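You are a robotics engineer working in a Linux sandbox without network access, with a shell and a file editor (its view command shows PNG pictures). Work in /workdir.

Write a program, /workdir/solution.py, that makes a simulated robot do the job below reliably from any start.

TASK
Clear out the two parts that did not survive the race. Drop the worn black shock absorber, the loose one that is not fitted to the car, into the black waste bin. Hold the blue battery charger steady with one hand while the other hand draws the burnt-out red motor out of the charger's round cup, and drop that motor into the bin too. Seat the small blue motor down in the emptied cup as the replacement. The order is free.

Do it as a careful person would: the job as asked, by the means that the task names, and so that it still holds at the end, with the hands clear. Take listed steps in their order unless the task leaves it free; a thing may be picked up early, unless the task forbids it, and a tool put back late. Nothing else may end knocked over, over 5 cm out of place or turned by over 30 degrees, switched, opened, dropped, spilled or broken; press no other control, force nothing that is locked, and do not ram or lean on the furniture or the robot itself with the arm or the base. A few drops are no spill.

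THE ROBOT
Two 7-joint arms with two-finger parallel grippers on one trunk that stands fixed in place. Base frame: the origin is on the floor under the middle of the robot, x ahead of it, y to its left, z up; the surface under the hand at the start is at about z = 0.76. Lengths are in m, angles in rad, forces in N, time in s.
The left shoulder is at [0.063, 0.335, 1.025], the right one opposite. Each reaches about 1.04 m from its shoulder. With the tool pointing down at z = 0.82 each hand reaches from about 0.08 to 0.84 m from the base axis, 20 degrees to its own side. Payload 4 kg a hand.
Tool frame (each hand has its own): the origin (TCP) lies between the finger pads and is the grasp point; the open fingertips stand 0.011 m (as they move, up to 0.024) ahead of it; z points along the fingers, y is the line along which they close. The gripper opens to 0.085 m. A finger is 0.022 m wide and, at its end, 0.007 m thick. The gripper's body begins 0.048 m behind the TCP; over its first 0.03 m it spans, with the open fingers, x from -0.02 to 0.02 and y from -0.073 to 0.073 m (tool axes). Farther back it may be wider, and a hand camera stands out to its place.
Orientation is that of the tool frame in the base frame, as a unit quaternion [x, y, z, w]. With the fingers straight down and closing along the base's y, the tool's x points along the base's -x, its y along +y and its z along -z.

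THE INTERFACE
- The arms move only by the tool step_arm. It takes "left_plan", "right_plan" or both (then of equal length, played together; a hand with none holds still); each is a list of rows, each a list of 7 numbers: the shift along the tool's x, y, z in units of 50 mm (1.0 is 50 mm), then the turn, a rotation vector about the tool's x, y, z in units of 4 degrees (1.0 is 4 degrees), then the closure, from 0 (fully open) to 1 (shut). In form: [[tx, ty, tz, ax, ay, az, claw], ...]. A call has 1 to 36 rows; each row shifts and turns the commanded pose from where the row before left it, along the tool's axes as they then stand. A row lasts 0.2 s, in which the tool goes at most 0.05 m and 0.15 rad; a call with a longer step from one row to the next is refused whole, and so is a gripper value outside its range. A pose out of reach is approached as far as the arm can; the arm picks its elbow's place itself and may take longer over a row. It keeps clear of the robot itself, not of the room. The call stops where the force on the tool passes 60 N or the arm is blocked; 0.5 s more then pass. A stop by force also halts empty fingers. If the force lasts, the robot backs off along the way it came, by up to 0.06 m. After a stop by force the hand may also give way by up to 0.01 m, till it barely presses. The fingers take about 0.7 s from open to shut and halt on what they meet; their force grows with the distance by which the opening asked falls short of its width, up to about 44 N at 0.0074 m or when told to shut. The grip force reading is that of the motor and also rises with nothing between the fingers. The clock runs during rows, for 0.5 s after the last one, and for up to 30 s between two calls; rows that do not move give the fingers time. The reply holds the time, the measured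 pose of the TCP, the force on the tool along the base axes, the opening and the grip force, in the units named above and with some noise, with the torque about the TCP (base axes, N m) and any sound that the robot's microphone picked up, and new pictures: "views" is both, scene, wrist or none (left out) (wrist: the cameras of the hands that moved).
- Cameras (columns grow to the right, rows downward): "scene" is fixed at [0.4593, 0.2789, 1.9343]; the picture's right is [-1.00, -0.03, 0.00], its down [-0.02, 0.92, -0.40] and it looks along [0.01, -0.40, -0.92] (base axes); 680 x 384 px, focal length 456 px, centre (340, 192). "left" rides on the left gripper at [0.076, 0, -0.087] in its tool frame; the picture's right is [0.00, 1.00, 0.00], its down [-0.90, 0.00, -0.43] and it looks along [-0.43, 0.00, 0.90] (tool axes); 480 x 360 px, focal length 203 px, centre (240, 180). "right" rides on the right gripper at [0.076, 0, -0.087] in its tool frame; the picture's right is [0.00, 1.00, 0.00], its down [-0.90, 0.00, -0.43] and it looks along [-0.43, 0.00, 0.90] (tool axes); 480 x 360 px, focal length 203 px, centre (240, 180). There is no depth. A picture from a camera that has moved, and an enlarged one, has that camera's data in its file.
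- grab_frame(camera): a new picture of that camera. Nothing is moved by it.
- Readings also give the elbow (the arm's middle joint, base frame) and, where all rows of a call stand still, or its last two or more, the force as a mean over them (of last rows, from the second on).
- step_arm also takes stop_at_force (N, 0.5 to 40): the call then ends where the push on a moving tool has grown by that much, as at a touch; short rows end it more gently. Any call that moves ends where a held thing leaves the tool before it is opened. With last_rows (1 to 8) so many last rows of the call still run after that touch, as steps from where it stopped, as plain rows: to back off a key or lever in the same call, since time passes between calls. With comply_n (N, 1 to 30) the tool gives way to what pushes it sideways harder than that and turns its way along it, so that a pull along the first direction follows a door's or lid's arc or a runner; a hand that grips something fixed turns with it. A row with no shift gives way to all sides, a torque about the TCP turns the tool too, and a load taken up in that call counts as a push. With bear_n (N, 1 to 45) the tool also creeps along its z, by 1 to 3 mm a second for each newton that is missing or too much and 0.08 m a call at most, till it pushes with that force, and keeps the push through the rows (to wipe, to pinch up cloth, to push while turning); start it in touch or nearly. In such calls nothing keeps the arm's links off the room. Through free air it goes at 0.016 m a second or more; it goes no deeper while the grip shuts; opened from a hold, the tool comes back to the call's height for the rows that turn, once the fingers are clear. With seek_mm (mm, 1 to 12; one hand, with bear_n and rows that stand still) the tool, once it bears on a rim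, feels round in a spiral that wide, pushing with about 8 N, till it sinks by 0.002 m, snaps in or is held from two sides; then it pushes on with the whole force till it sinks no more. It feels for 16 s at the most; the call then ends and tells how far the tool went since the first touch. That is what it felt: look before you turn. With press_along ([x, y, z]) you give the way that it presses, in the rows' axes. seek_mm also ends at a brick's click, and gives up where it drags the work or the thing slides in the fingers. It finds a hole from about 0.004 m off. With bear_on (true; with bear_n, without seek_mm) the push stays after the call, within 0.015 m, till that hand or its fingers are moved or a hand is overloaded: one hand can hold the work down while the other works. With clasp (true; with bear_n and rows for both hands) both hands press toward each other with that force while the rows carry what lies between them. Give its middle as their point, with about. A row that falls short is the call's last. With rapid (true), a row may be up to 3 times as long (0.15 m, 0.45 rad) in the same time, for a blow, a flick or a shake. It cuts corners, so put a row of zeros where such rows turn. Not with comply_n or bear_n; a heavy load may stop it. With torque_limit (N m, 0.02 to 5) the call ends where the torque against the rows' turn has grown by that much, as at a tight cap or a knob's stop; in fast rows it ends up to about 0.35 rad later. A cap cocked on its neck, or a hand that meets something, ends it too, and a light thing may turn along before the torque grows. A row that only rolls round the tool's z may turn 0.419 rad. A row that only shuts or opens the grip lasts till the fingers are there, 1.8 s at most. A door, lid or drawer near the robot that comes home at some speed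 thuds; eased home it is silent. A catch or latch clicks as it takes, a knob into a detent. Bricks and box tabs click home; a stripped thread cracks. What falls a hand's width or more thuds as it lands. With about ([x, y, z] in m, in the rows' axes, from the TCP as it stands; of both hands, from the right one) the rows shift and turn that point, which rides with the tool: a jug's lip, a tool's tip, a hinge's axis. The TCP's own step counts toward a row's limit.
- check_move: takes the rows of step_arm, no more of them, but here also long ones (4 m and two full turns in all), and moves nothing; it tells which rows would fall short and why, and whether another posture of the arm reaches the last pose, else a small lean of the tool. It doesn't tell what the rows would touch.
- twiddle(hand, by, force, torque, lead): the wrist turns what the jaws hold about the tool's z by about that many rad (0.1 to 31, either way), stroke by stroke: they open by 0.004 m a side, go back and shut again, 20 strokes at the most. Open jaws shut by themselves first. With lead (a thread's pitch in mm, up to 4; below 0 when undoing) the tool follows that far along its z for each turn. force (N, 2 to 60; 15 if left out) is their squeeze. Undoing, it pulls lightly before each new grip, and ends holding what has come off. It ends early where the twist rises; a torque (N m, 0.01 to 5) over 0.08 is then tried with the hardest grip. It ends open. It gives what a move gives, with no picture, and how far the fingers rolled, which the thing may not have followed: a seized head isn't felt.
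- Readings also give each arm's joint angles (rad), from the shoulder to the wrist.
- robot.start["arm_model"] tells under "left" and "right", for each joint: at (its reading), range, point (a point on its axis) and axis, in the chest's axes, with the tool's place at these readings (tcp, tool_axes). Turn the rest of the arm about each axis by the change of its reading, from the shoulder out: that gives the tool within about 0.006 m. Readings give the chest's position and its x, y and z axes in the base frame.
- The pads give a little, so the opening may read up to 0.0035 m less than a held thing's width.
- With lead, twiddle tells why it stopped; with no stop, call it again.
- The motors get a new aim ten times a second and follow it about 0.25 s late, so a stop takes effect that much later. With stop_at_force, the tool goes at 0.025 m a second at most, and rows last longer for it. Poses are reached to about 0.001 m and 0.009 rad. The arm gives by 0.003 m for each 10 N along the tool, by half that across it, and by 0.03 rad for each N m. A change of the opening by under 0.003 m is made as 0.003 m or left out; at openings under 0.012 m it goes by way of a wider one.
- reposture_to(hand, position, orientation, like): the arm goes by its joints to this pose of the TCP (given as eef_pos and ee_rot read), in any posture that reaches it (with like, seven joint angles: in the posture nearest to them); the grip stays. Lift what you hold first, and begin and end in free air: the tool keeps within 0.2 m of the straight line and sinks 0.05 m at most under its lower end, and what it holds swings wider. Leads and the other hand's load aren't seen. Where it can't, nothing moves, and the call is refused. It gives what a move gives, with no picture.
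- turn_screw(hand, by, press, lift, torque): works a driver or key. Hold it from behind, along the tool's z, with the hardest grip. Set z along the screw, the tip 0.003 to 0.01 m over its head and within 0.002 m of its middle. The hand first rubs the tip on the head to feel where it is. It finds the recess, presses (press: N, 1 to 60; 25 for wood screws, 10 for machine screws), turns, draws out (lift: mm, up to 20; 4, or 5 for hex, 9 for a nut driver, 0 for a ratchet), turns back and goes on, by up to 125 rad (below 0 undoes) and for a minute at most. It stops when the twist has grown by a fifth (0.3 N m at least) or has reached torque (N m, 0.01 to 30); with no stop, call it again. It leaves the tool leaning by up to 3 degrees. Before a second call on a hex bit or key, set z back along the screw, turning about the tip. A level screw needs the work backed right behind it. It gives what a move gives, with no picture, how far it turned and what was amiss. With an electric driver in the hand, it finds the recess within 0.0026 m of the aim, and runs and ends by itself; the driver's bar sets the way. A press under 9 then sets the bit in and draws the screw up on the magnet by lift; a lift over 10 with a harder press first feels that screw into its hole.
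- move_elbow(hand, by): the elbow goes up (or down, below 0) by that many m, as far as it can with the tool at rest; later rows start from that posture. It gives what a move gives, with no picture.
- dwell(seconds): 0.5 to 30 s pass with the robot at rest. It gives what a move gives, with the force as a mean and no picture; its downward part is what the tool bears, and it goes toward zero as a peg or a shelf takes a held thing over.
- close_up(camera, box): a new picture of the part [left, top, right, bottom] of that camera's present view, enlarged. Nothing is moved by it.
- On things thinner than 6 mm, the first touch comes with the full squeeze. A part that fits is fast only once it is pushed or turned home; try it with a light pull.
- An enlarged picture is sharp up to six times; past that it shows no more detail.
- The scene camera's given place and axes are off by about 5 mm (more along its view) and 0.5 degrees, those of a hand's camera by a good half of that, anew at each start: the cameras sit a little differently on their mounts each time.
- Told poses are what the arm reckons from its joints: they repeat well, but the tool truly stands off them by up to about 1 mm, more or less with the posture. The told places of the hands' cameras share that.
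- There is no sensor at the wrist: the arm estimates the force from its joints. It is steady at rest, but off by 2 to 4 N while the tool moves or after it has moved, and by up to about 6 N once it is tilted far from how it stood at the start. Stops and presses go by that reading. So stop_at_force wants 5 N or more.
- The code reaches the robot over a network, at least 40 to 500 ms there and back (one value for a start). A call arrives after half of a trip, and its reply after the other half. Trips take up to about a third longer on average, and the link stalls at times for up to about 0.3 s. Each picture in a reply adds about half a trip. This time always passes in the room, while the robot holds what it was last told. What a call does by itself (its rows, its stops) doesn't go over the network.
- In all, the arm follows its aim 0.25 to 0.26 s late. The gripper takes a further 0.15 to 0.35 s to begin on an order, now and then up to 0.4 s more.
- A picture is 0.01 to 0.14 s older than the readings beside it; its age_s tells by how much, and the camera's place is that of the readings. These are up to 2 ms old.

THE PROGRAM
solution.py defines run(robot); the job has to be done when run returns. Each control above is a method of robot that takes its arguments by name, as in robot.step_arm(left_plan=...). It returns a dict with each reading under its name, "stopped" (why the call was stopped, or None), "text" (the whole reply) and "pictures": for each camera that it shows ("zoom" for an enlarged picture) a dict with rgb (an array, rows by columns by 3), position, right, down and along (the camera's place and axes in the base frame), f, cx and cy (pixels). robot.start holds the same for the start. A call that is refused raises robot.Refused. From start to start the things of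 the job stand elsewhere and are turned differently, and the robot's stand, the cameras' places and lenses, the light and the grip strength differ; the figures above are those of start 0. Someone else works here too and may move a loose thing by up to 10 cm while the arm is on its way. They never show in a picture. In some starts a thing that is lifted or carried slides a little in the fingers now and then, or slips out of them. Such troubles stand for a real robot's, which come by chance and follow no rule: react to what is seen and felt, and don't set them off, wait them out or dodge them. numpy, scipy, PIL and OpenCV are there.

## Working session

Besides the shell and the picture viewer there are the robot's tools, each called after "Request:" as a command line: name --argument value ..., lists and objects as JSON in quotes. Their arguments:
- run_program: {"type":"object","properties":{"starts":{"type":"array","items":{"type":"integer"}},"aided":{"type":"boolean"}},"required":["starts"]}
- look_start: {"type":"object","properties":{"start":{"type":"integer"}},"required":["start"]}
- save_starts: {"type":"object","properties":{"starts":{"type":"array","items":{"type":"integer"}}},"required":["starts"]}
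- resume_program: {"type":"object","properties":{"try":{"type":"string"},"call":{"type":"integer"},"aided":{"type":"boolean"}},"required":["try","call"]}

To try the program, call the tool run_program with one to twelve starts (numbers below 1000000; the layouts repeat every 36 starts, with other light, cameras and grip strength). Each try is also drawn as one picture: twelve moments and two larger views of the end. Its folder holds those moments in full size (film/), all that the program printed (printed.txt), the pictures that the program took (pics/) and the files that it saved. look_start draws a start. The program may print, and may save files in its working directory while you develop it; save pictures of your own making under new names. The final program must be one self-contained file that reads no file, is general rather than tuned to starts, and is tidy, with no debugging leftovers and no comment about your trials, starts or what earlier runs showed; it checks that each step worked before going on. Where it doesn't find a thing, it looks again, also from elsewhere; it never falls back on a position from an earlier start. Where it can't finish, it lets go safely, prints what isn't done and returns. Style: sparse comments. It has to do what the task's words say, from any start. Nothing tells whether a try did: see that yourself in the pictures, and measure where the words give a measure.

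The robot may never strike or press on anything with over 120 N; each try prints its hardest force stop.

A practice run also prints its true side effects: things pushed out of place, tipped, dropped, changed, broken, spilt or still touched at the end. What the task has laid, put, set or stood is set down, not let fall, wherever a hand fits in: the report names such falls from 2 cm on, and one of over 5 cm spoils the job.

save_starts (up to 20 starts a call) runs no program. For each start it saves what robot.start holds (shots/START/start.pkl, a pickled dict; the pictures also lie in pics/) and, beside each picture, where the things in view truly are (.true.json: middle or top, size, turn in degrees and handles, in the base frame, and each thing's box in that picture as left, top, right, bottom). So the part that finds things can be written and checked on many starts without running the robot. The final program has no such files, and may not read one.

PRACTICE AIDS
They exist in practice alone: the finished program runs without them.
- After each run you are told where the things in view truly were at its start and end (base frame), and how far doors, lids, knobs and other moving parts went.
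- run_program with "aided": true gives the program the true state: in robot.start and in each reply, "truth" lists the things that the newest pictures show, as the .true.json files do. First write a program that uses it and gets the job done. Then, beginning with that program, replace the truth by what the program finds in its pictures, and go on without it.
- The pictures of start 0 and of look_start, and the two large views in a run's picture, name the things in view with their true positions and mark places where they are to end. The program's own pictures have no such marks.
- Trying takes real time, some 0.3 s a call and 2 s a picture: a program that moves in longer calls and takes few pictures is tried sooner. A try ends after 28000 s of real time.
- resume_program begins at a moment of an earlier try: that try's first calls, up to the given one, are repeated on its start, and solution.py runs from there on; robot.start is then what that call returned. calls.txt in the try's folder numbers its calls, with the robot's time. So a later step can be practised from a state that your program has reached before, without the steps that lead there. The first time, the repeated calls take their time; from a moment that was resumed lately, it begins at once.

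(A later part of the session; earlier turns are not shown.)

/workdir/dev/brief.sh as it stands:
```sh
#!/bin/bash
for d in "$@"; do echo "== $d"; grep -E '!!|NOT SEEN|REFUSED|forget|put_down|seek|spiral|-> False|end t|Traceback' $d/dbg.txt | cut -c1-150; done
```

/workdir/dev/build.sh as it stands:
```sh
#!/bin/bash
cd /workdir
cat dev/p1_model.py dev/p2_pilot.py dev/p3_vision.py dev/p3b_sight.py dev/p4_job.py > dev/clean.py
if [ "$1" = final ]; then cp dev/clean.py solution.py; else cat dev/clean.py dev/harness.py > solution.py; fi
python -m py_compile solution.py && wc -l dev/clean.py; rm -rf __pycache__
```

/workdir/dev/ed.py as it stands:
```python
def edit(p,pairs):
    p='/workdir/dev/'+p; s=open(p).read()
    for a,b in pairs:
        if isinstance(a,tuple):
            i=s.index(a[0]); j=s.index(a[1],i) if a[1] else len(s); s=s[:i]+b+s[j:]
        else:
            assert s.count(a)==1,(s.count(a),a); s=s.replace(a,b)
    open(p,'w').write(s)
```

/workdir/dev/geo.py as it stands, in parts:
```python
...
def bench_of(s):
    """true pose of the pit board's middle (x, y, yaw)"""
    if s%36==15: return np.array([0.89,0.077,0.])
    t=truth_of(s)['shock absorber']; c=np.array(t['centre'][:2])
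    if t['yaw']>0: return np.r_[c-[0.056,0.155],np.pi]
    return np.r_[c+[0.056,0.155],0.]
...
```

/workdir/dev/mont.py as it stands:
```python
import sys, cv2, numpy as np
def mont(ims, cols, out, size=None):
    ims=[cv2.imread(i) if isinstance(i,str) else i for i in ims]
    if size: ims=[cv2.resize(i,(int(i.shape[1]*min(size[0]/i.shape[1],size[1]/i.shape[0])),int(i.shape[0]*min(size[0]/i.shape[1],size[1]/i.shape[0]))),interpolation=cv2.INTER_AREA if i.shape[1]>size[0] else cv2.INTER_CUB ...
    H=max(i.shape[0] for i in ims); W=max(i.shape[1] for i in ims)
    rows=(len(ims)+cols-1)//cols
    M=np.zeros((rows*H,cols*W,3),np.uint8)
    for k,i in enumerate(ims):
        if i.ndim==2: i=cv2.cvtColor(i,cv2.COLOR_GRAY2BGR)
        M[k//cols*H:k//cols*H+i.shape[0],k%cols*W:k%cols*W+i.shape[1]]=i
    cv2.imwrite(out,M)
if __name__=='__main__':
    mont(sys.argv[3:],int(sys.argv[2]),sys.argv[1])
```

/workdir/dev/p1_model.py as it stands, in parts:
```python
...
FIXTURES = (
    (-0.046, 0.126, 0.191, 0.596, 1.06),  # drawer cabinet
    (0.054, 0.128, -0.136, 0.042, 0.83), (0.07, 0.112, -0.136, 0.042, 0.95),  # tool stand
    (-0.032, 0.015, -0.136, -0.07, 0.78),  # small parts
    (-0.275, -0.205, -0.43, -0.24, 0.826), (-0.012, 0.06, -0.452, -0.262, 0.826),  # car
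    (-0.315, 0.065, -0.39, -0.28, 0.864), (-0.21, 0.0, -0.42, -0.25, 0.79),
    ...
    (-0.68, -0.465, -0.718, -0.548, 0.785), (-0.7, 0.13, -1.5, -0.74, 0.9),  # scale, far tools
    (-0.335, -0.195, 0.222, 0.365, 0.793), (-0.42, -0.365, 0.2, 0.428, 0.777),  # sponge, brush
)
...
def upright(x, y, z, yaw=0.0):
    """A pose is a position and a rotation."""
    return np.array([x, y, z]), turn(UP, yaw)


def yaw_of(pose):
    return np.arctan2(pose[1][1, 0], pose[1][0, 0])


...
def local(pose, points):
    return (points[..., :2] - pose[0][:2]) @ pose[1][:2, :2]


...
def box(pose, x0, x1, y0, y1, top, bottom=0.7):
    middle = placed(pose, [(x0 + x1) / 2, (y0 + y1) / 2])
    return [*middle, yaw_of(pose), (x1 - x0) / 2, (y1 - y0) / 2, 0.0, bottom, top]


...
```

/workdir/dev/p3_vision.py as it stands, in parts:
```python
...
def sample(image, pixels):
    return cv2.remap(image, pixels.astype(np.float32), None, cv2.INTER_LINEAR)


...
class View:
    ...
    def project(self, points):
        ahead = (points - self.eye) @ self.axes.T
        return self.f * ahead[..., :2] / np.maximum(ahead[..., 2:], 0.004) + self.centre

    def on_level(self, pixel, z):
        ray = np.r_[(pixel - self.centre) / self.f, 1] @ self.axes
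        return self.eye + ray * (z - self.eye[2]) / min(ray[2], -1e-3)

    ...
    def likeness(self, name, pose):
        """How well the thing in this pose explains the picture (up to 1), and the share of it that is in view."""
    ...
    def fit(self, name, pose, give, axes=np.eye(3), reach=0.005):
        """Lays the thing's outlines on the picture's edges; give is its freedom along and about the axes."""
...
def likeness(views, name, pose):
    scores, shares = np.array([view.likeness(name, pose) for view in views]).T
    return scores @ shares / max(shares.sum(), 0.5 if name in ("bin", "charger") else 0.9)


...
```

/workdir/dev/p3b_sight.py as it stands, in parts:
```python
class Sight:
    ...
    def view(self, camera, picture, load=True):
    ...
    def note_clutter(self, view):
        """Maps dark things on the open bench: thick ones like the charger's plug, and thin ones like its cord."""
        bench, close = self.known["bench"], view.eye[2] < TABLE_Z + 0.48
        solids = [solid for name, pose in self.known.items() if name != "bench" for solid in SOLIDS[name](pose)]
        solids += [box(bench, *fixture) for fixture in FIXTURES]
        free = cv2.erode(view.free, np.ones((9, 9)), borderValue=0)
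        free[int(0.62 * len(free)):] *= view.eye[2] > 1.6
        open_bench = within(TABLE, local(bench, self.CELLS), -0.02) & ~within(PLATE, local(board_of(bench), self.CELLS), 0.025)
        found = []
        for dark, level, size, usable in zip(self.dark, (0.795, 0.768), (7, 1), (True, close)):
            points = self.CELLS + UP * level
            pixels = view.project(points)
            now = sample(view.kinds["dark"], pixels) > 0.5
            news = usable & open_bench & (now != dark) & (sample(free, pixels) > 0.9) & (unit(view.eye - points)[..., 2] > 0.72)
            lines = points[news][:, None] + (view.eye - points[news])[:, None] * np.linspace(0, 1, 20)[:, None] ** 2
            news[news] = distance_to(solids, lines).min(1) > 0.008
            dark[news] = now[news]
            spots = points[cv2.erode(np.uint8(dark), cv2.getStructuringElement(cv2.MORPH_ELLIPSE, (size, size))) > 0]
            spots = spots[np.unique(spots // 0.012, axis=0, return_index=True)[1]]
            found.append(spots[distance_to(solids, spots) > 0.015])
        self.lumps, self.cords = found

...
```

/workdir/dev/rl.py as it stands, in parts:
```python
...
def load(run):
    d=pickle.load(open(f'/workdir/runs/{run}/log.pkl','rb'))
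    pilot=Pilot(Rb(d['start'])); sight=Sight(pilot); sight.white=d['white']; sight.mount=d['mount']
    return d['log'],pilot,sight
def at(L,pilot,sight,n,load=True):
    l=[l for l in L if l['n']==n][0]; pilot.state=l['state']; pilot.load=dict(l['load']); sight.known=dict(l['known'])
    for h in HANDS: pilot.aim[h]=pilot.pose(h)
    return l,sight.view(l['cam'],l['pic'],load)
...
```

View /workdir/v/a.png

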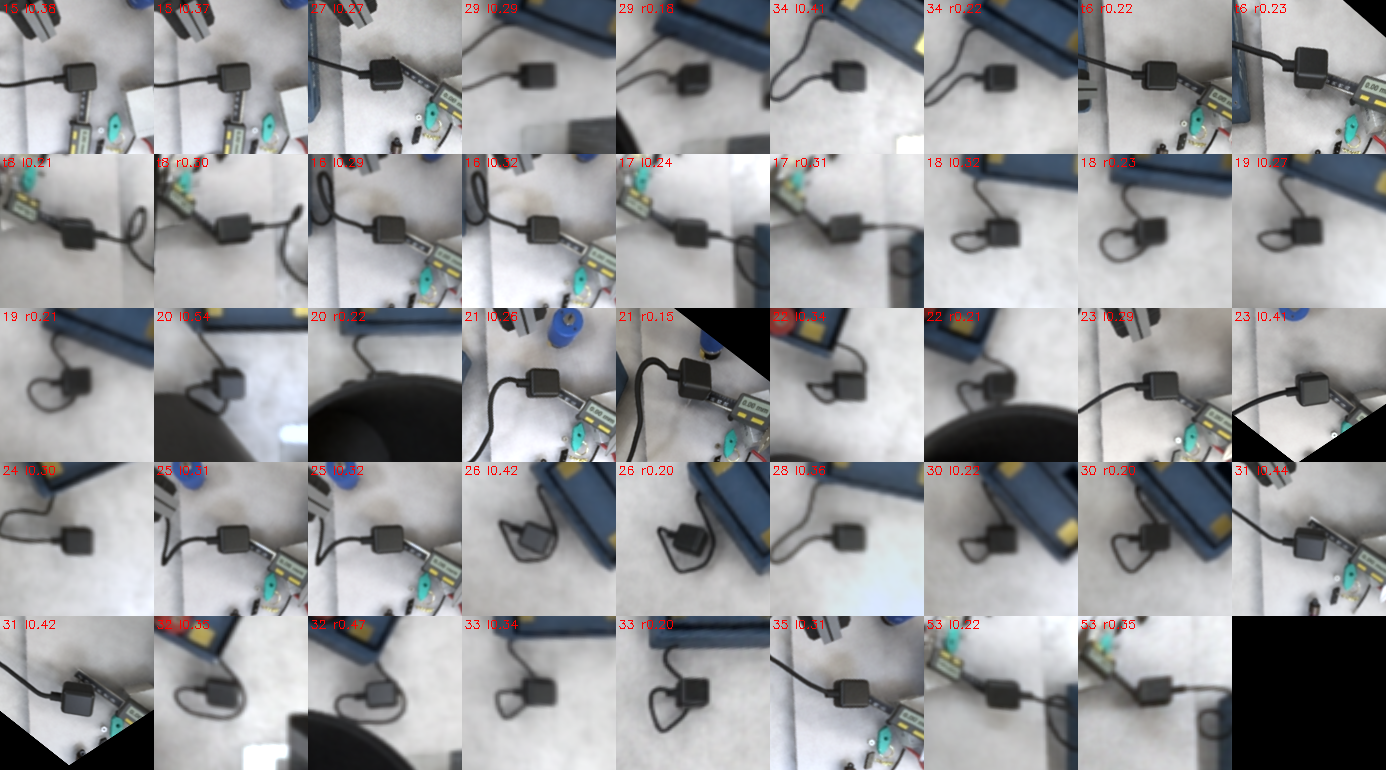

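```bash
cd /workdir/dev; cat > /tmp/e2.py <<'EOF'
from ed import edit
edit('p3b_sight.py',[
("""            now = sample(view.kinds["dark"], pixels) > 0.5
""","""            now = sample(view.colour.max(2), pixels) < np.where(dark, 0.58, 0.48)
"""),
("""        solids += [box(bench, *fixture) for fixture in FIXTURES]
""","""        solids += [box(bench, *fixture[:4], max(fixture[4], 0.81)) for fixture in FIXTURES]
"""),
])
edit('p1_model.py',[("(-0.42, -0.365, 0.2, 0.428, 0.777)","(-0.425, -0.36, 0.195, 0.428, 0.777)")])
EOF
PYTHONPATH=. python /tmp/e2.py && ./build.sh; cd ..; python dev/q10.py | cut -d'|' -f1
```

```text
1793 dev/clean.py
15 0+0 0+7 0+7 5+7 5+7 5+7 5+7 5+7 cords 43 far [[-0.33, 0.42], [-0.33, 0.43], [-0.33, 0.42]] plug [-0.06 -0.02] 
27 4+15 4+15 4+15 5+15 5+15 5+15 5+15 5+15 cords 51 far [[-0.23, 0.4], [-0.23, 0.4], [-0.22, 0.4]] plug [-0.07 -0.04] 
29 4+0 3+0 5+0 5+0 5+4 5+4 5+1 5+1 cords 57 far [[0.03, 0.16]] plug [-0.33 -0.14] 
34 2+0 5+0 6+0 6+0 6+0 6+0 6+0 7+0 cords 35 far [] plug [-0.41 -0.1 ] 
t6 3+66 3+66 3+66 7+67 5+66 5+66 5+66 5+66 cords 80 far [[-0.27, 0.42], [-0.27, 0.41], [-0.27, 0.42]] plug [-0.07 -0.03] 
t8 2+6 6+8 7+6 6+6 8+6 7+6 7+6 7+6 cords 58 far [[-0.16, 0.51], [-0.16, 0.49], [-0.16, 0.48]] plug [-0.06 -0.02] 
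16 0+61 0+63 0+63 5+63 5+63 9+63 10+64 10+65 cords 64 far [[-0.33, 0.01], [-0.33, 0.01], [-0.33, 0.02]] plug [-0.06 -0.03] 
17 4+0 5+3 6+3 5+0 6+0 7+0 7+0 8+0 cords 51 far [] plug [-0.07 -0.03] 
18 4+113 4+113 4+113 4+113 4+113 4+113 4+113 5+113 cords 34 far [[-0.34, 0.54], [-0.34, 0.55], [-0.32, 0.54]] plug [-0.37 -0.03] 
19 4+37 4+37 4+47 4+47 4+47 4+47 4+47 6+47 cords 68 far [[-0.66, -0.52], [-0.66, -0.52], [-0.65, -0.52]] plug [-0.49 -0.04] 
20 7+76 7+76 6+76 6+76 6+76 6+76 6+76 6+76 cords 29 far [[-0.24, 0.42], [-0.24, 0.42], [-0.24, 0.46]] plug [-0.41 -0.13] 
21 0+7 0+7 0+7 5+7 11+9 11+9 11+9 11+7 cords 70 far [[-0.29, 0.46], [-0.28, 0.46], [-0.27, 0.47]] plug [-0.06 -0.02] 
22 0+80 6+80 5+80 5+80 5+80 5+80 5+80 8+80 cords 64 far [[-0.29, 0.44], [-0.28, 0.44], [-0.28, 0.48]] plug [-0.42 -0.07] 
23 2+48 2+48 2+48 3+48 7+48 5+48 5+48 5+48 cords 73 far [[-0.28, 0.43], [-0.27, 0.44], [-0.27, 0.43]] plug [-0.06 -0.02] 
24 0+2 2+23 2+23 2+23 2+23 2+23 2+23 2+23 cords 24 far [[-0.36, 0.46], [-0.36, 0.47], [-0.36, 0.48]] plug [-0.44 -0.08] 
25 0+32 0+12 0+12 6+12 6+12 6+12 6+12 6+12 cords 46 far [[-0.33, 0.41], [-0.33, 0.42], [-0.33, 0.43]] plug [-0.06 -0.04] 
26 9+65 6+65 9+65 9+65 9+65 9+65 9+65 10+65 cords 73 far [[-0.26, 0.43], [-0.26, 0.44], [-0.25, 0.41]] plug [-0.54  0.  ] 
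28 3+209 5+221 5+221 5+221 5+221 5+221 5+221 5+221 cords 39 far [[-0.36, 0.46], [-0.36, 0.46], [-0.36, 0.48]] plug [-0.42 -0.04] 
30 6+99 8+105 8+99 8+99 8+99 8+99 8+99 8+99 cords 18 far [[-0.27, 0.4], [-0.26, 0.4], [-0.26, 0.41]] plug [-0.49 -0.07] 
31 8+0 8+0 8+0 6+0 8+0 6+0 6+0 6+0 cords 65 far [] plug [-0.06 -0.04] 
32 4+7 5+0 7+0 7+0 7+0 7+0 7+0 8+0 cords 49 far [] plug [-0.37 -0.11] 
33 0+0 5+0 6+0 6+0 6+0 6+0 6+0 6+0 cords 41 far [] plug [-0.4  -0.04] 
35 5+1 5+1 5+1 5+1 5+1 5+1 5+1 5+1 cords 56 far [[-0.19, 0.42]] plug [-0.06 -0.03] 
53 6+24 5+26 8+27 6+25 8+28 9+26 8+26 8+26 cords 69 far [[0.07, 0.16], [-0.14, 0.53], [-0.14, 0.53]] plug [-0.06 -0.03] 
```

```bash
cd /workdir/dev; cat > /tmp/e2.py <<'EOF'
from ed import edit
edit('p1_model.py',[("(-0.425, -0.36, 0.195, 0.428, 0.777),  # sponge, brush","(-0.425, -0.36, 0.195, 0.428, 0.777),  # sponge, brush\n    (-0.365, -0.115, 0.405, 0.59, 0.764),  # cloth")])
EOF
PYTHONPATH=. python /tmp/e2.py && ./build.sh; cd ..; python dev/q10.py | cut -d'|' -f1 | grep -v "far \[\]"
```

```text
1794 dev/clean.py
29 4+0 3+0 5+0 5+0 5+4 5+4 5+1 5+1 cords 57 far [[0.03, 0.16]] plug [-0.33 -0.14] 
16 0+2 0+4 0+4 5+4 5+4 9+4 10+5 10+6 cords 64 far [[-0.33, 0.01], [-0.33, 0.01], [-0.33, 0.02]] plug [-0.06 -0.03] 
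19 4+0 4+0 4+10 4+10 4+10 4+10 4+10 6+10 cords 68 far [[-0.66, -0.52], [-0.66, -0.52], [-0.65, -0.52]] plug [-0.49 -0.04] 
53 6+1 5+3 8+4 6+2 8+5 9+3 8+3 8+3 cords 69 far [[0.07, 0.16], [-0.15, -0.01], [-0.14, -0.01]] plug [-0.06 -0.03] 
```

Request:
run_program --starts '[31,33,28,1,2,5,7,9,10,23]' --aided true

```text
start 31: the program ran to its end; ended at 155 s after 93 calls; force stops 0; side effects: none; picture: runs/020_start31/film.png
truly, at the start (base frame, m): shock absorber middle [0.834, -0.078, 0.781], turned -90.0 degrees; waste bin middle [0.324, -0.195, 0.895], turned 140.0 degrees; battery charger middle [0.519, 0.089, 0.79], turned -16.0 degrees; electric motor middle [0.566, 0.053, 0.829], turned -16.0 degrees; electric motor middle [0.792, 0.198, 0.8], turned 63.0 degrees; charger motor cup top [0.566, 0.053, 0.802], turned -16.0 degrees; charger mode dial middle [0.461, 0.049, 0.81], turned to 0.0 degrees (shut 0.0, open 120.0)
truly, at the end (base frame, m): waste bin middle [0.324, -0.196, 0.895], turned 140.0 degrees; battery charger middle [0.519, 0.089, 0.79], turned -16.0 degrees; electric motor middle [0.564, 0.054, 0.829], turned 69.0 degrees; charger motor cup top [0.566, 0.053, 0.802], turned -16.0 degrees; motor shaft middle [0.564, 0.054, 0.836], turned to 0.0 degrees (shut 0.0, open 360.0); front right car wheel middle [0.656, -0.177, 0.793], turned to -0.0 degrees (shut 0.0, open 360.0); right steering hub middle [0.659, -0.193, 0.792], turned to -0.0 degrees (shut -18.0, open 18.0); charger start key middle [0.509, 0.035, 0.802], slid to -0.0 (shut 0.0, open 0.002); charger mode dial middle [0.461, 0.049, 0.81], turned to 0.0 degrees (shut 0.0, open 120.0); battery charger cord middle [0.694, 0.096, 0.789];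 front suspension arm middle [0.651, -0.212, 0.782], turned to -0.0 degrees (shut 0.0, open 6.0); upper washers drawer middle [0.93, 0.319, 1.008], slid to 0.0 (shut 0.0, open 0.125); left steering hub middle [0.65, -0.311, 0.792], turned to -0.0 degrees (shut -18.0, open 18.0); front suspension arm middle [0.645, -0.291, 0.782], turned to -0.0 degrees (shut 0.0, open 6.0)
truly, parts that move: charger mode dial turns from 0 (shut) to 120 (open) degrees: 0 at the start, 0 to 0 on the way, 0 at the end; lower washers drawer slides from 0 (shut) to 125 (open) mm: 0 at the start, 0 to 0 on the way, 0 at the end; upper washers drawer slides from 0 (shut) to 125 (open) mm: 0 at the start, 0 to 0 on the way, 0 at the end; upper bearings drawer slides from 0 (shut) to 125 (open) mm: 0 at the start, 0 to 0 on the way, 0 at the end; lower bearings drawer slides from 0 (shut) to 125 (open) mm: 0 at the start, 0 to 0 on the way, 0 at the end; motor shaft turns from 0 (shut) to 360 (open) degrees: 0 at the start, -0.5 to 0 on the way, 0 at the end; rear right car wheel turns from 0 (shut) to 360 (open) degrees: -0 at the start, -0 to -0 on the way, -0 at the end; charger start key slides from 0 (shut) to 2 (open) mm: -0 at the start, -0 to -0 on the way, -0 at the end
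Done: the shock absorber and the red motor are in the bin, and the blue motor is in the cup.

start 33: the program ran to its end; ended at 227 s after 118 calls; force stops 0; side effects: none; picture: runs/020_start33/film.png
truly, at the start (base frame, m): shock absorber middle [0.834, -0.028, 0.781], turned -90.0 degrees; waste bin middle [0.314, -0.182, 0.895], turned 78.0 degrees; battery charger middle [0.532, 0.23, 0.79], turned -179.0 degrees; electric motor middle [0.477, 0.251, 0.829], turned -179.0 degrees; electric motor middle [0.775, 0.134, 0.8], turned -98.0 degrees; charger motor cup top [0.477, 0.251, 0.802], turned -179.0 degrees
truly, at the end (base frame, m): waste bin middle [0.314, -0.182, 0.895], turned 78.0 degrees; battery charger middle [0.532, 0.23, 0.79], turned -179.0 degrees; electric motor middle [0.319, -0.174, 0.782], turned -107.0 degrees; electric motor middle [0.477, 0.251, 0.829], turned -118.0 degrees; charger motor cup top [0.477, 0.251, 0.802], turned -179.0 degrees; front right car wheel middle [0.656, -0.127, 0.793], turned to -0.0 degrees (shut 0.0, open 360.0); right steering hub middle [0.659, -0.143, 0.792], turned to -0.0 degrees (shut -18.0, open 18.0); upper washers drawer middle [0.93, 0.369, 1.008], slid to 0.0 (shut 0.0, open 0.125); front suspension arm middle [0.651, -0.162, 0.782], turned to -0.0 degrees (shut 0.0, open 6.0); left steering hub middle [0.65, -0.261, 0.792], turned to -0.0 degrees (shut -18.0, open 18.0); front left car wheel middle [0.644, -0.276, 0.793], turned to -0.0 degrees (shut 0.0, open 360.0); front suspension arm middle [0.645, -0.241, 0.782], turned to -0.0 degrees (shut 0.0, open 6.0); sponge middle [0.59, 0.43, 0.776]; model car chassis middle [0.765, -0.204, 0.817], turned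 -90.0 degrees; battery pack middle [0.668, 0.42, 0.771], turned -82.0 degrees
truly, parts that move: motor shaft turns from 0 (shut) to 360 (open) degrees: 0 at the start, -39.1 to 0 on the way, -39.1 at the end; front suspension arm turns from 0 (shut) to 6 (open) degrees: -0 at the start, -0 to -0 on the way, -0 at the end; front left car wheel turns from 0 (shut) to 360 (open) degrees: -0 at the start, -0 to -0 on the way, -0 at the end; left steering hub turns from -18 (shut) to 18 (open) degrees: -0 at the start, -0 to -0 on the way, -0 at the end; front suspension arm turns from 0 (shut) to 6 (open) degrees: -0 at the start, -0 to -0 on the way, -0 at the end; front right car wheel turns from 0 (shut) to 360 (open) degrees: -0 at the start, -0 to -0 on the way, -0 at the end; right steering hub turns from -18 (shut) to 18 (open) degrees: -0 at the start, -0 to -0 on the way, -0 at the end; kitchen scale tare button slides from 0 (shut) to 2 (open) mm: -0 at the start, -0 to -0 on the way, -0 at the end
Done: the shock absorber and the red motor are in the bin, and the blue motor is in the cup.

start 28: the program ran to its end; ended at 210 s after 103 calls; force stops 0; side effects: none; picture: runs/020_start28/film.png
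truly, at the start (base frame, m): shock absorber middle [0.834, -0.028, 0.781], turned -90.0 degrees; waste bin middle [0.396, -0.2, 0.895], turned 155.0 degrees; battery charger middle [0.524, 0.212, 0.79], turned 167.0 degrees; electric motor middle [0.475, 0.245, 0.829], turned 167.0 degrees; electric motor middle [0.866, 0.258, 0.8], turned 92.0 degrees; charger motor cup top [0.475, 0.245, 0.802], turned 167.0 degrees
truly, at the end (base frame, m): shock absorber middle [0.343, -0.213, 0.772], turned 28.0 degrees; waste bin middle [0.396, -0.2, 0.895], turned 155.0 degrees; battery charger middle [0.524, 0.212, 0.79], turned 168.0 degrees; electric motor middle [0.476, 0.244, 0.829], turned 112.0 degrees; charger motor cup top [0.475, 0.245, 0.802], turned 168.0 degrees; charger mode dial middle [0.58, 0.255, 0.81], turned to 0.0 degrees (shut 0.0, open 120.0); front right car wheel middle [0.656, -0.127, 0.793], turned to -0.0 degrees (shut 0.0, open 360.0); charger start key middle [0.531, 0.267, 0.802], slid to -0.0 (shut 0.0, open 0.002); front suspension arm middle [0.651, -0.162, 0.782], turned to -0.0 degrees (shut 0.0, open 6.0); charger plug middle [0.473, 0.08, 0.781], turned -90.0 degrees; front left car wheel middle [0.644, -0.276, 0.793], turned to -0.0 degrees (shut 0.0, open 360.0); front suspension arm middle [0.645, -0.241, 0.782], turned to -0.0 degrees (shut 0.0, open 6.0); model car chassis middle [0.765, -0.204, 0.817], turned -90.0 degrees
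truly, parts that move: charger mode dial turns from 0 (shut) to 120 (open) degrees: 0 at the start, 0 to 0 on the way, 0 at the end; lower washers drawer slides from 0 (shut) to 125 (open) mm: 0 at the start, 0 to 0 on the way, 0 at the end; upper washers drawer slides from 0 (shut) to 125 (open) mm: 0 at the start, 0 to 0 on the way, 0 at the end; upper bearings drawer slides from 0 (shut) to 125 (open) mm: 0 at the start, 0 to 0 on the way, 0 at the end; lower bearings drawer slides from 0 (shut) to 125 (open) mm: 0 at the start, 0 to 0 on the way, 0 at the end; motor shaft turns from 0 (shut) to 360 (open) degrees: -0 at the start, -0 to -0 on the way, -0 at the end; front left car wheel turns from 0 (shut) to 360 (open) degrees: -0 at the start, -0 to -0 on the way, -0 at the end; front suspension arm turns from 0 (shut) to 6 (open) degrees: -0 at the start, -0 to -0 on the way, -0 at the end
Done: the shock absorber and the red motor are in the bin, and the blue motor is in the cup.

start 1: the program ran to its end; ended at 172 s after 92 calls; force stops 0; side effects: none; picture: runs/020_start1/film.png
truly, at the start (base frame, m): shock absorber middle [0.834, -0.078, 0.781], turned -90.0 degrees; waste bin middle [0.324, -0.133, 0.895], turned 13.0 degrees; battery charger middle [0.605, 0.164, 0.79], turned 3.0 degrees; electric motor middle [0.661, 0.145, 0.829], turned 3.0 degrees; electric motor middle [0.796, 0.13, 0.8], turned 3.0 degrees; charger motor cup top [0.661, 0.145, 0.802], turned 3.0 degrees
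truly, at the end (base frame, m): waste bin middle [0.323, -0.135, 0.895], turned 14.0 degrees; battery charger middle [0.605, 0.164, 0.79], turned 3.0 degrees; electric motor middle [0.278, -0.182, 0.792], turned -24.0 degrees; electric motor middle [0.661, 0.145, 0.829], turned 3.0 degrees; charger motor cup top [0.661, 0.145, 0.802], turned 3.0 degrees; front right car wheel middle [0.656, -0.177, 0.793], turned to -0.0 degrees (shut 0.0, open 360.0); front suspension arm middle [0.651, -0.212, 0.782], turned to -0.0 degrees (shut 0.0, open 6.0); shocks drawer middle [0.93, 0.513, 0.935], slid to 0.0 (shut 0.0, open 0.125); lower wheel nuts drawer middle [0.93, 0.416, 0.935], slid to 0.0 (shut 0.0, open 0.125); pit towel middle [0.65, 0.578, 0.761], its own corners [[0.532, 0.668, 0.763], [0.527, 0.499, 0.761], [0.764, 0.493, 0.761], [0.768, 0.662, 0.761]], 100% lying open; front suspension arm middle [0.645, -0.291, 0.782], turned to -0.0 degrees (shut 0.0, open 6.0); sponge middle [0.59, 0.38, 0.776]; front left car wheel middle [0.644, -0.326, 0.793], turned to -0.0 degrees (shut 0.0, open 360.0)
truly, parts that move: motor shaft turns from 0 (shut) to 360 (open) degrees: 0 at the start, 0 to 0.3 on the way, 0.3 at the end; rear right car wheel turns from 0 (shut) to 360 (open) degrees: -0 at the start, -0 to -0 on the way, -0 at the end; rear suspension arm turns from 0 (shut) to 6 (open) degrees: -0 at the start, -0 to -0 on the way, -0 at the end; spur gear turns from 0 (shut) to 360 (open) degrees: -0 at the start, -0 to -0 on the way, -0 at the end; charger start key slides from 0 (shut) to 2 (open) mm: -0 at the start, -0 to -0 on the way, -0 at the end; charger mode dial turns from 0 (shut) to 120 (open) degrees: 0 at the start, 0 to 0 on the way, 0 at the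 end; upper bearings drawer slides from 0 (shut) to 125 (open) mm: 0 at the start, 0 to 0 on the way, 0 at the end; lower bearings drawer slides from 0 (shut) to 125 (open) mm: 0 at the start, 0 to 0 on the way, 0 at the end
Done: the shock absorber and the red motor are in the bin, and the blue motor is in the cup.

start 2: the program ran to its end; ended at 155 s after 90 calls; force stops 0; side effects: none; picture: runs/020_start2/film.png
truly, at the start (base frame, m): shock absorber middle [0.834, -0.028, 0.781], turned -90.0 degrees; waste bin middle [0.317, -0.235, 0.895], turned -164.0 degrees; battery charger middle [0.464, 0.124, 0.79], turned -157.0 degrees; electric motor middle [0.405, 0.123, 0.829], turned -157.0 degrees; electric motor middle [0.877, 0.17, 0.8], turned -43.0 degrees; charger motor cup top [0.405, 0.123, 0.802], turned -157.0 degrees; charger start key middle [0.438, 0.173, 0.802], slid to -0.0 (shut 0.0, open 0.002); charger mode dial middle [0.484, 0.191, 0.81], turned to 0.0 degrees (shut 0.0, open 120.0)
truly, at the end (base frame, m): waste bin middle [0.316, -0.236, 0.895], turned -164.0 degrees; battery charger middle [0.464, 0.124, 0.79], turned -157.0 degrees; electric motor middle [0.297, -0.278, 0.782], turned 163.0 degrees; electric motor middle [0.405, 0.122, 0.829], turned -118.0 degrees; drive pins drawer middle [0.93, 0.563, 1.008], slid to 0.0 (shut 0.0, open 0.125); upper wheel nuts drawer middle [0.93, 0.466, 1.008], slid to 0.0 (shut 0.0, open 0.125); front right car wheel middle [0.656, -0.127, 0.793], turned to -0.0 degrees (shut 0.0, open 360.0); upper screws drawer middle [0.93, 0.66, 1.008], slid to 0.0 (shut 0.0, open 0.125); upper washers drawer middle [0.93, 0.369, 1.008], slid to 0.0 (shut 0.0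, open 0.125); front suspension arm middle [0.651, -0.162, 0.782], turned to -0.0 degrees (shut 0.0, open 6.0); front left car wheel middle [0.644, -0.276, 0.793], turned to -0.0 degrees (shut 0.0, open 360.0); front suspension arm middle [0.645, -0.241, 0.782], turned to -0.0 degrees (shut 0.0, open 6.0); shocks drawer middle [0.93, 0.563, 0.935], slid to 0.0 (shut 0.0, open 0.125); sponge middle [0.59, 0.43, 0.776]; lower wheel nuts drawer middle [0.93, 0.466, 0.935], slid to 0.0 (shut 0.0, open 0.125); charger plug middle [0.462, -0.033, 0.781], turned -90.0 degrees
truly, parts that move: charger start key slides from 0 (shut) to 2 (open) mm: -0 at the start, -0 to -0 on the way, -0 at the end; charger mode dial turns from 0 (shut) to 120 (open) degrees: 0 at the start, 0 to 0 on the way, 0 at the end; motor shaft turns from 0 (shut) to 360 (open) degrees: -0 at the start, -0 to 1.8 on the way, 1.8 at the end; kitchen scale tare button slides from 0 (shut) to 2 (open) mm: -0 at the start, -0 to -0 on the way, -0 at the end; front left car wheel turns from 0 (shut) to 360 (open) degrees: -0 at the start, -0 to -0 on the way, -0 at the end; front suspension arm turns from 0 (shut) to 6 (open) degrees: -0 at the start, -0 to -0 on the way, -0 at the end; front suspension arm turns from 0 (shut) to 6 (open) degrees: -0 at the start, -0 to -0 on the way, -0 at the end; right steering hub turns from -18 (shut) to 18 (open) degrees: -0 at the start, -0 to -0 on the way, -0 at the end
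Done: the shock absorber and the red motor are in the bin, and the blue motor is in the cup.

start 5: the program ran to its end; ended at 188 s after 100 calls; force stops 0; side effects: none; picture: runs/020_start5/film.png
truly, at the start (base frame, m): shock absorber middle [0.834, -0.178, 0.781], turned -90.0 degrees; waste bin middle [0.324, -0.306, 0.895], turned 156.0 degrees; battery charger middle [0.601, -0.013, 0.79], turned 131.0 degrees; electric motor middle [0.582, 0.043, 0.829], turned 131.0 degrees; electric motor middle [0.961, 0.116, 0.8], turned 144.0 degrees; charger motor cup top [0.582, 0.043, 0.802], turned 131.0 degrees
truly, at the end (base frame, m): shock absorber middle [0.834, -0.178, 0.781], turned -90.0 degrees; waste bin middle [0.324, -0.306, 0.895], turned 156.0 degrees; battery charger middle [0.601, -0.013, 0.79], turned 131.0 degrees; electric motor middle [0.305, -0.264, 0.782], turned -146.0 degrees; electric motor middle [0.581, 0.042, 0.829], turned 143.0 degrees; charger motor cup top [0.582, 0.043, 0.802], turned 131.0 degrees
truly, parts that move: charger mode dial turns from 0 (shut) to 120 (open) degrees: 0 at the start, 0 to 0 on the way, 0 at the end; charger start key slides from 0 (shut) to 2 (open) mm: -0 at the start, -0 to -0 on the way, -0 at the end; lower washers drawer slides from 0 (shut) to 125 (open) mm: 0 at the start, 0 to 0 on the way, 0 at the end; motor shaft turns from 0 (shut) to 360 (open) degrees: -0 at the start, -0 to -0 on the way, 0 at the end; front right car wheel turns from 0 (shut) to 360 (open) degrees: -0 at the start, -0 to -0 on the way, -0 at the end; right steering hub turns from -18 (shut) to 18 (open) degrees: -0 at the start, -0 to -0 on the way, -0 at the end; front suspension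 arm turns from 0 (shut) to 6 (open) degrees: -0 at the start, -0 to -0 on the way, -0 at the end; front left car wheel turns from 0 (shut) to 360 (open) degrees: -0 at the start, -0 to -0 on the way, -0 at the end
Not done: the shock absorber is not in the bin (no hand can get at the shock absorber).

start 7: the program ran to its end; ended at 174 s after 94 calls; force stops 0; side effects: none; picture: runs/020_start7/film.png
truly, at the start (base frame, m): shock absorber middle [0.884, -0.028, 0.781], turned -90.0 degrees; waste bin middle [0.442, -0.132, 0.895], turned 141.0 degrees; battery charger middle [0.669, 0.129, 0.79], turned 179.0 degrees; electric motor middle [0.614, 0.151, 0.829], turned 179.0 degrees; electric motor middle [0.902, 0.224, 0.8], turned 92.0 degrees; charger motor cup top [0.614, 0.151, 0.802], turned 179.0 degrees
truly, at the end (base frame, m): shock absorber middle [0.442, -0.12, 0.771], turned -68.0 degrees; waste bin middle [0.442, -0.132, 0.895], turned 141.0 degrees; battery charger middle [0.669, 0.129, 0.79], turned 180.0 degrees; electric motor middle [0.423, -0.153, 0.791], turned 160.0 degrees; electric motor middle [0.616, 0.151, 0.829], turned 86.0 degrees; charger start key middle [0.665, 0.184, 0.802], slid to -0.0 (shut 0.0, open 0.002); charger mode dial middle [0.715, 0.182, 0.81], turned to 0.0 degrees (shut 0.0, open 120.0); charger plug middle [0.632, -0.014, 0.781], turned -89.0 degrees; battery charger cord middle [0.561, 0.006, 0.78]
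truly, parts that move: charger mode dial turns from 0 (shut) to 120 (open) degrees: 0 at the start, 0 to 0 on the way, 0 at the end; lower washers drawer slides from 0 (shut) to 125 (open) mm: 0 at the start, 0 to 0 on the way, 0 at the end; motor shaft turns from 0 (shut) to 360 (open) degrees: 0 at the start, 0 to 0 on the way, 0 at the end; motor shaft turns from 0 (shut) to 360 (open) degrees: 0 at the start, 0 to 0 on the way, 0 at the end; motor shaft turns from 0 (shut) to 360 (open) degrees: 0 at the start, 0 to 0 on the way, 0 at the end; front right car wheel turns from 0 (shut) to 360 (open) degrees: -0 at the start, -0 to -0 on the way, -0 at the end; charger start key slides from 0 (shut) to 2 (open) mm: -0 at the start, -0 to -0 on the way, -0 at the end; upper bearings drawer slides from 0 (shut) to 125 (open) mm: 0 at the start, 0 to 0 on the way, 0 at the end
Done: the shock absorber and the red motor are in the bin, and the blue motor is in the cup.

start 9: the program ran to its end; ended at 198 s after 94 calls; force stops 0; side effects: none; picture: runs/020_start9/film.png
truly, at the start (base frame, m): shock absorber middle [0.884, -0.128, 0.781], turned -90.0 degrees; waste bin middle [0.378, -0.165, 0.895], turned 120.0 degrees; battery charger middle [0.643, -0.013, 0.79], turned -180.0 degrees; electric motor middle [0.588, 0.009, 0.829], turned -180.0 degrees; electric motor middle [0.932, 0.083, 0.8], turned -95.0 degrees; charger motor cup top [0.588, 0.009, 0.802], turned -180.0 degrees
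truly, at the end (base frame, m): shock absorber middle [0.362, -0.185, 0.772], turned -119.0 degrees; waste bin middle [0.377, -0.164, 0.895], turned 120.0 degrees; battery charger middle [0.643, -0.013, 0.79], turned -180.0 degrees; electric motor middle [0.327, -0.139, 0.782], turned -135.0 degrees; electric motor middle [0.589, 0.008, 0.829], turned -114.0 degrees; front left car wheel middle [0.694, -0.376, 0.793], turned to -0.0 degrees (shut 0.0, open 360.0); charger start key middle [0.638, 0.042, 0.802], slid to -0.0 (shut 0.0, open 0.002); charger mode dial middle [0.688, 0.041, 0.81], turned to 0.0 degrees (shut 0.0, open 120.0); front suspension arm middle [0.695, -0.341, 0.782], turned to -0.0 degrees (shut 0.0, open 6.0); front right car wheel middle [0.706, -0.227, 0.793], turned to -0.0 degrees (shut 0.0, open 360.0); front suspension arm middle [0.701, -0.262, 0.782], turned to -0.0 degrees (shut 0.0, open 6.0); model car chassis middle [0.815, -0.304, 0.817], turned -90.0 degrees; charger plug middle [0.607, -0.157, 0.781], turned -90.0 degrees
truly, parts that move: charger mode dial turns from 0 (shut) to 120 (open) degrees: 0 at the start, 0 to 0 on the way, 0 at the end; charger start key slides from 0 (shut) to 2 (open) mm: -0 at the start, -0 to -0 on the way, -0 at the end; motor shaft turns from 0 (shut) to 360 (open) degrees: -0 at the start, -0 to -0 on the way, -0 at the end; front right car wheel turns from 0 (shut) to 360 (open) degrees: -0 at the start, -0 to -0 on the way, -0 at the end; front suspension arm turns from 0 (shut) to 6 (open) degrees: -0 at the start, -0 to -0 on the way, -0 at the end; right steering hub turns from -18 (shut) to 18 (open) degrees: -0 at the start, -0 to -0 on the way, -0 at the end; front suspension arm turns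 from 0 (shut) to 6 (open) degrees: -0 at the start, -0 to -0 on the way, -0 at the end; front suspension arm turns from 0 (shut) to 6 (open) degrees: -0 at the start, -0 to -0 on the way, -0 at the end
Done: the shock absorber and the red motor are in the bin, and the blue motor is in the cup.

start 10: the program ran to its end; ended at 146 s after 92 calls; force stops 0; side effects: none; picture: runs/020_start10/film.png
truly, at the start (base frame, m): shock absorber middle [0.834, -0.078, 0.781], turned -90.0 degrees; waste bin middle [0.402, -0.286, 0.895], turned 89.0 degrees; battery charger middle [0.606, 0.071, 0.79], turned -149.0 degrees; electric motor middle [0.548, 0.061, 0.829], turned -149.0 degrees; electric motor middle [0.781, -0.026, 0.8], turned -4.0 degrees; charger motor cup top [0.548, 0.061, 0.802], turned -149.0 degrees
truly, at the end (base frame, m): shock absorber middle [0.397, -0.361, 0.772], turned 5.0 degrees; waste bin middle [0.402, -0.286, 0.895], turned 89.0 degrees; battery charger middle [0.606, 0.071, 0.79], turned -149.0 degrees; electric motor middle [0.363, -0.267, 0.782], turned -155.0 degrees; electric motor middle [0.549, 0.06, 0.829], turned -14.0 degrees; charger motor cup top [0.548, 0.061, 0.802], turned -149.0 degrees; motor shaft middle [0.549, 0.06, 0.836], turned to 0.0 degrees (shut 0.0, open 360.0); charger mode dial middle [0.616, 0.14, 0.81], turned to 0.0 degrees (shut 0.0, open 120.0); charger start key middle [0.573, 0.115, 0.802], slid to -0.0 (shut 0.0, open 0.002); front right car wheel middle [0.656, -0.177, 0.793], turned to -0.0 degrees (shut 0.0, open 360.0); front suspension arm middle [0.651, -0.212, 0.782], turned to -0.0 degrees (shut 0.0, open 6.0); upper washers drawer middle [0.93,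 0.319, 1.008], slid to 0.0 (shut 0.0, open 0.125); battery charger cord middle [0.697, 0.006, 0.794]; front suspension arm middle [0.645, -0.291, 0.782], turned to -0.0 degrees (shut 0.0, open 6.0)
truly, parts that move: charger mode dial turns from 0 (shut) to 120 (open) degrees: 0 at the start, 0 to 0 on the way, 0 at the end; motor shaft turns from 0 (shut) to 360 (open) degrees: 0 at the start, 0 to 4 on the way, 0 at the end; front right car wheel turns from 0 (shut) to 360 (open) degrees: -0 at the start, -0 to -0 on the way, -0 at the end; front suspension arm turns from 0 (shut) to 6 (open) degrees: -0 at the start, -0 to -0 on the way, -0 at the end; rear right car wheel turns from 0 (shut) to 360 (open) degrees: -0 at the start, -0 to -0 on the way, -0 at the end; spur gear turns from 0 (shut) to 360 (open) degrees: -0 at the start, -0 to -0 on the way, -0 at the end; rear suspension arm turns from 0 (shut) to 6 (open) degrees: -0 at the start, -0 to -0 on the way, -0 at the end; charger start key slides from 0 (shut) to 2 (open) mm: -0 at the start, -0 to -0 on the way, -0 at the end
Done: the shock absorber and the red motor are in the bin, and the blue motor is in the cup.

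start 23: the program ran to its end; ended at 207 s after 106 calls; force stops 0; side effects: none; picture: runs/020_start23/film.png
truly, at the start (base frame, m): shock absorber middle [0.884, -0.128, 0.781], turned -90.0 degrees; waste bin middle [0.369, -0.281, 0.895], turned 20.0 degrees; battery charger middle [0.6, 0.036, 0.79], turned -107.0 degrees; electric motor middle [0.563, -0.01, 0.829], turned -107.0 degrees; electric motor middle [0.857, 0.106, 0.8], turned 171.0 degrees; charger motor cup top [0.563, -0.01, 0.802], turned -107.0 degrees
truly, at the end (base frame, m): waste bin middle [0.366, -0.282, 0.895], turned 20.0 degrees; battery charger middle [0.6, 0.036, 0.79], turned -107.0 degrees; electric motor middle [0.312, -0.299, 0.782], turned -97.0 degrees; electric motor middle [0.563, -0.011, 0.829], turned -172.0 degrees; charger motor cup top [0.563, -0.01, 0.802], turned -107.0 degrees; motor shaft middle [0.563, -0.011, 0.836], turned to -0.0 degrees (shut 0.0, open 360.0); charger mode dial middle [0.561, 0.095, 0.81], turned to 0.0 degrees (shut 0.0, open 120.0); charger start key middle [0.546, 0.047, 0.802], slid to -0.0 (shut 0.0, open 0.002); front right car wheel middle [0.706, -0.227, 0.793], turned to -0.0 degrees (shut 0.0, open 360.0); battery charger cord middle [0.75, -0.031, 0.796]
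truly, parts that move: lower washers drawer slides from 0 (shut) to 125 (open) mm: 0 at the start, 0 to 0 on the way, 0 at the end; upper washers drawer slides from 0 (shut) to 125 (open) mm: 0 at the start, 0 to 0 on the way, 0 at the end; upper bearings drawer slides from 0 (shut) to 125 (open) mm: 0 at the start, 0 to 0 on the way, 0 at the end; lower bearings drawer slides from 0 (shut) to 125 (open) mm: 0 at the start, 0 to 0 on the way, 0 at the end; motor shaft turns from 0 (shut) to 360 (open) degrees: -0 at the start, -0 to 2.2 on the way, -0 at the end; front right car wheel turns from 0 (shut) to 360 (open) degrees: -0 at the start, -0 to -0 on the way, -0 at the end; rear right car wheel turns from 0 (shut) to 360 (open) degrees: -0 at the start, -0 to -0 on the way, -0 at the end; charger mode dial turns from 0 (shut) to 120 (open) degrees: 0 at the start, 0 to 0 on the way, 0 at the end
Done: the shock absorber and the red motor are in the bin, and the blue motor is in the cup.
```

```bash
cd /workdir; dev/brief.sh runs/020_*; head -40 runs/020_start5/dbg.txt | cut -c1-170
```

```text
== runs/020_start1
end t 171.7 cpu 32
== runs/020_start10
end t 145.7 cpu 33
== runs/020_start2
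end t 155.4 cpu 31
== runs/020_start23
 NOT SEEN blue pic4
   !! Upset the blue motor was moved
end t 206.6 cpu 43
== runs/020_start28
 NOT SEEN blue pic5
   !! NoWay no hand can get at the shock absorber
   !! NoWay no hand can get at the shock absorber
forget shock pic7
end t 210.3 cpu 36
== runs/020_start31
 NOT SEEN blue pic4
end t 154.9 cpu 30
== runs/020_start33
   !! Upset the red motor slipped out of the fingers
  NOT SEEN red pic23
end t 226.4 cpu 38
== runs/020_start5
   !! NoWay no hand can get at the shock absorber
   !! NoWay no hand can get at the shock absorber
forget shock pic5
   !! Upset the blue motor was moved
   !! NoWay no hand can get at the shock absorber
   !! NoWay no hand can get at the shock absorber
forget shock pic34
   !! NoWay no hand can get at the shock absorber
   !! NoWay no hand can get at the shock absorber
forget shock pic37
   !! NoWay no hand can get at the shock absorber
   !! NoWay no hand can get at the shock absorber
forget shock pic40
end t 187.7 cpu 48
== runs/020_start7
   !! NoWay no hand can get at the shock absorber
   !! NoWay no hand can get at the shock absorber
forget shock pic5
   !! NoWay no hand can get at the shock absorber
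   !! NoWay no hand can get at the shock absorber
forget shock pic25
end t 173.5 cpu 33
== runs/020_start9
   !! NoWay no hand can get at the shock absorber
   !! NoWay no hand can get at the shock absorber
forget shock pic5
   !! NoWay no hand can get at the shock absorber
   !! NoWay no hand can get at the shock absorber
forget shock pic25
end t 198.2 cpu 35
orient  t=0
 lumps 5 [0.524 -0.088 0.795] [0.540 -0.084 0.795] cords 0
 lumps 6 [0.512 -0.092 0.795] [0.528 -0.084 0.795] cords 0
 lumps 9 [0.512 -0.092 0.795] [0.540 -0.072 0.795] cords 0
 -> bench [0.892 -0.016 0.760] 0 [0.325 -0.305 0.760] yaw0 err[1.0 1.0] true yaw156 tilt0 [0.607 -0.006 0.800] yaw131 err[6.0 7.0] true yaw131 tilt0
search blue t=0
 look_down_on [0.842 -0.066 0.793] t=0
  -> left
 = blue pic5 [0.960 0.115 0.800] ax[0.00 0.00 1.00] err[-1.3 -1.2 0.0] true yaw144 tilt0
 = shock pic5 [0.834 -0.186 0.768] ax[-0.12 -0.99 0.00] err[0.3 -8.2 -13.0] true yaw-90 tilt0
= red pic5 [0.587 0.050 0.829] ax[0.00 0.00 1.00] err[5.1 6.8 0.0] true yaw131 tilt0
discard shock t=13
 pick_up shock t=13
  close_in shock t=13
   !! NoWay no hand can get at the shock absorber
  close_in shock t=13
   !! NoWay no hand can get at the shock absorber
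forget shock pic5
discard red t=13
 draw_red  t=13
  close_in charger t=13
   come_to r [0.626 -0.087 0.827] az41 t5v w22 m5.8 t=13
   = charger pic7 [0.601 -0.011 0.800] yaw131 err[0.2 2.3] true yaw131 tilt0
   lumps 7 [0.520 -0.096 0.795] [0.540 -0.072 0.795] cords 47
   come_to r [0.619 -0.092 0.827] az41 t5v w22 m6.3 t=36
  pinch r [0.619 -0.092 0.827] az41 t5v w22 m6.3 t=41
   -> width 0.0042
  close_in red t=49
   come_to l [0.582 0.049 0.851] az-90 t20 w60 m1.5 t=49
   = red pic11 [0.581 0.042 0.827] ax[0.00 0.00 1.00] err[-0.9 -0.8 -2.0] true yaw131 tilt0
   lumps 6 [0.520 -0.100 0.795] [0.532 -0.072 0.795] cords 81
   come_to l [0.581 0.046 0.849] az-90 t20 w60 m1.6 t=55
  pinch l [0.581 0.046 0.849] az-90 t20 w60 m1.6 t=58
   -> width 0.0357
 throw_away  t=70
  carry  t=70
   park right t=70
   -> [0.325 -0.305 1.100] tilt 15
  = bin pic15 [0.323 -0.306 0.760] yaw0 err[-1.0 0.0] true yaw156 tilt0
  lower_into_bin  t=90
```

```bash
cd /workdir; cat > dev/q12.py <<'EOF'
import sys,re,glob,time; A=sys.argv[1:]; sys.argv=sys.argv[:1]
exec(open('/workdir/dev/rl.py').read().split("if __name__")[0])
rows=[]
for run in sorted(glob.glob('/workdir/runs/01[678]*')+glob.glob('/workdir/runs/020*')):
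    run=run.split('/')[-1]; L,pilot,sight=load(run); T=None
    for i,l in enumerate(L[:-1]):
        for t in l['truth'] or []:
            if t['name']=='shock absorber' and 'centre' in t: T=np.array(t['centre'])
        nxt=L[i+1]['known'].get('shock')
        if not l['zoom'] or l['held'][1] or nxt is None or T is None: continue
        if 'shock' in l['known'] and np.array_equal(l['known']['shock'][0],nxt[0]): continue
        _,v=at(L,pilot,sight,l['n'])
        if v.likeness('shock',nxt)[1]<0.6 or np.linalg.norm(nxt[0]-T)>0.03: continue
        e=[]
        for z in (0.768,0.781):
            p=v.on_level(v.project(nxt[0]),z); f=v.fit('shock',(p,nxt[1]),[0.01,0.01,0.008,0.15,0.15,0.15]); e.append((f[0][2]-T[2])*1000)
        rows.append((np.linalg.norm(v.eye-T),T[2],*e,(nxt[0][2]-T[2])*1000))
R=np.array(rows)
for lo,hi in((0,0.2),(0.2,0.3),(0.3,0.6)):
    for on in (True,False):
        r=R[(R[:,0]>lo)&(R[:,0]<=hi)&((R[:,1]>0.775)==on)]
        if len(r): print(lo,hi,'board' if on else 'table',len(r),'from table',np.percentile(r[:,2],[0,10,50,90,100]).round(1),'from board',np.percentile(r[:,3],[0,10,50,90,100]).round(1),'wrong',(abs(r[:,4])>4).sum())
from geo import bench_of
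E=[]
for run in sorted(glob.glob('/workdir/runs/01[678]*')+glob.glob('/workdir/runs/020*')):
    b=pickle.load(open(run+'/log.pkl','rb'))['log'][5]['known']['bench']; t=bench_of(int(run.split('start')[1])%36)
    E.append([*(local(upright(t[0],t[1],0,t[2]),b[0])*1000),np.degrees((yaw_of(b)-t[2]+np.pi)%(2*np.pi)-np.pi)])
print(np.percentile(E,[0,10,50,90,100],axis=0).round(1))
EOF
python dev/q12.py
```

```text
0 0.2 board 18 from table [-8.1 -6.7 -6.1 -3.4 -2.4] from board [-3.3 -2.9 -1.7  0.8  1.4] wrong 0
0 0.2 table 8 from table [-3.2 -2.3 -1.2  1.7  2.9] from board [-1.8 -1.5  2.6  9.6 12.8] wrong 1
0.2 0.3 board 23 from table [-9.7 -8.3 -5.1 -3.7 -3.2] from board [-5.3 -4.7 -3.2 -0.4  1.2] wrong 0
0.2 0.3 table 3 from table [-0.9 -0.7 -0.1  6.4  8. ] from board [2.  2.7 5.5 8.8 9.6] wrong 1
0.3 0.6 board 8 from table [-7.7 -7.7 -6.4 -5.  -4. ] from board [-6.6 -6.1 -4.7 -2.7 -1.4] wrong 0
0.3 0.6 table 3 from table [-5.9 -4.9 -1.1  4.1  5.4] from board [ 3.9  4.7  7.8 11.1 11.9] wrong 1
[[-2.  -7.   0. ]
 [-2.  -5.   0. ]
 [ 1.   0.   0. ]
 [ 2.   6.4  0. ]
 [ 8.   9.   1. ]]
```

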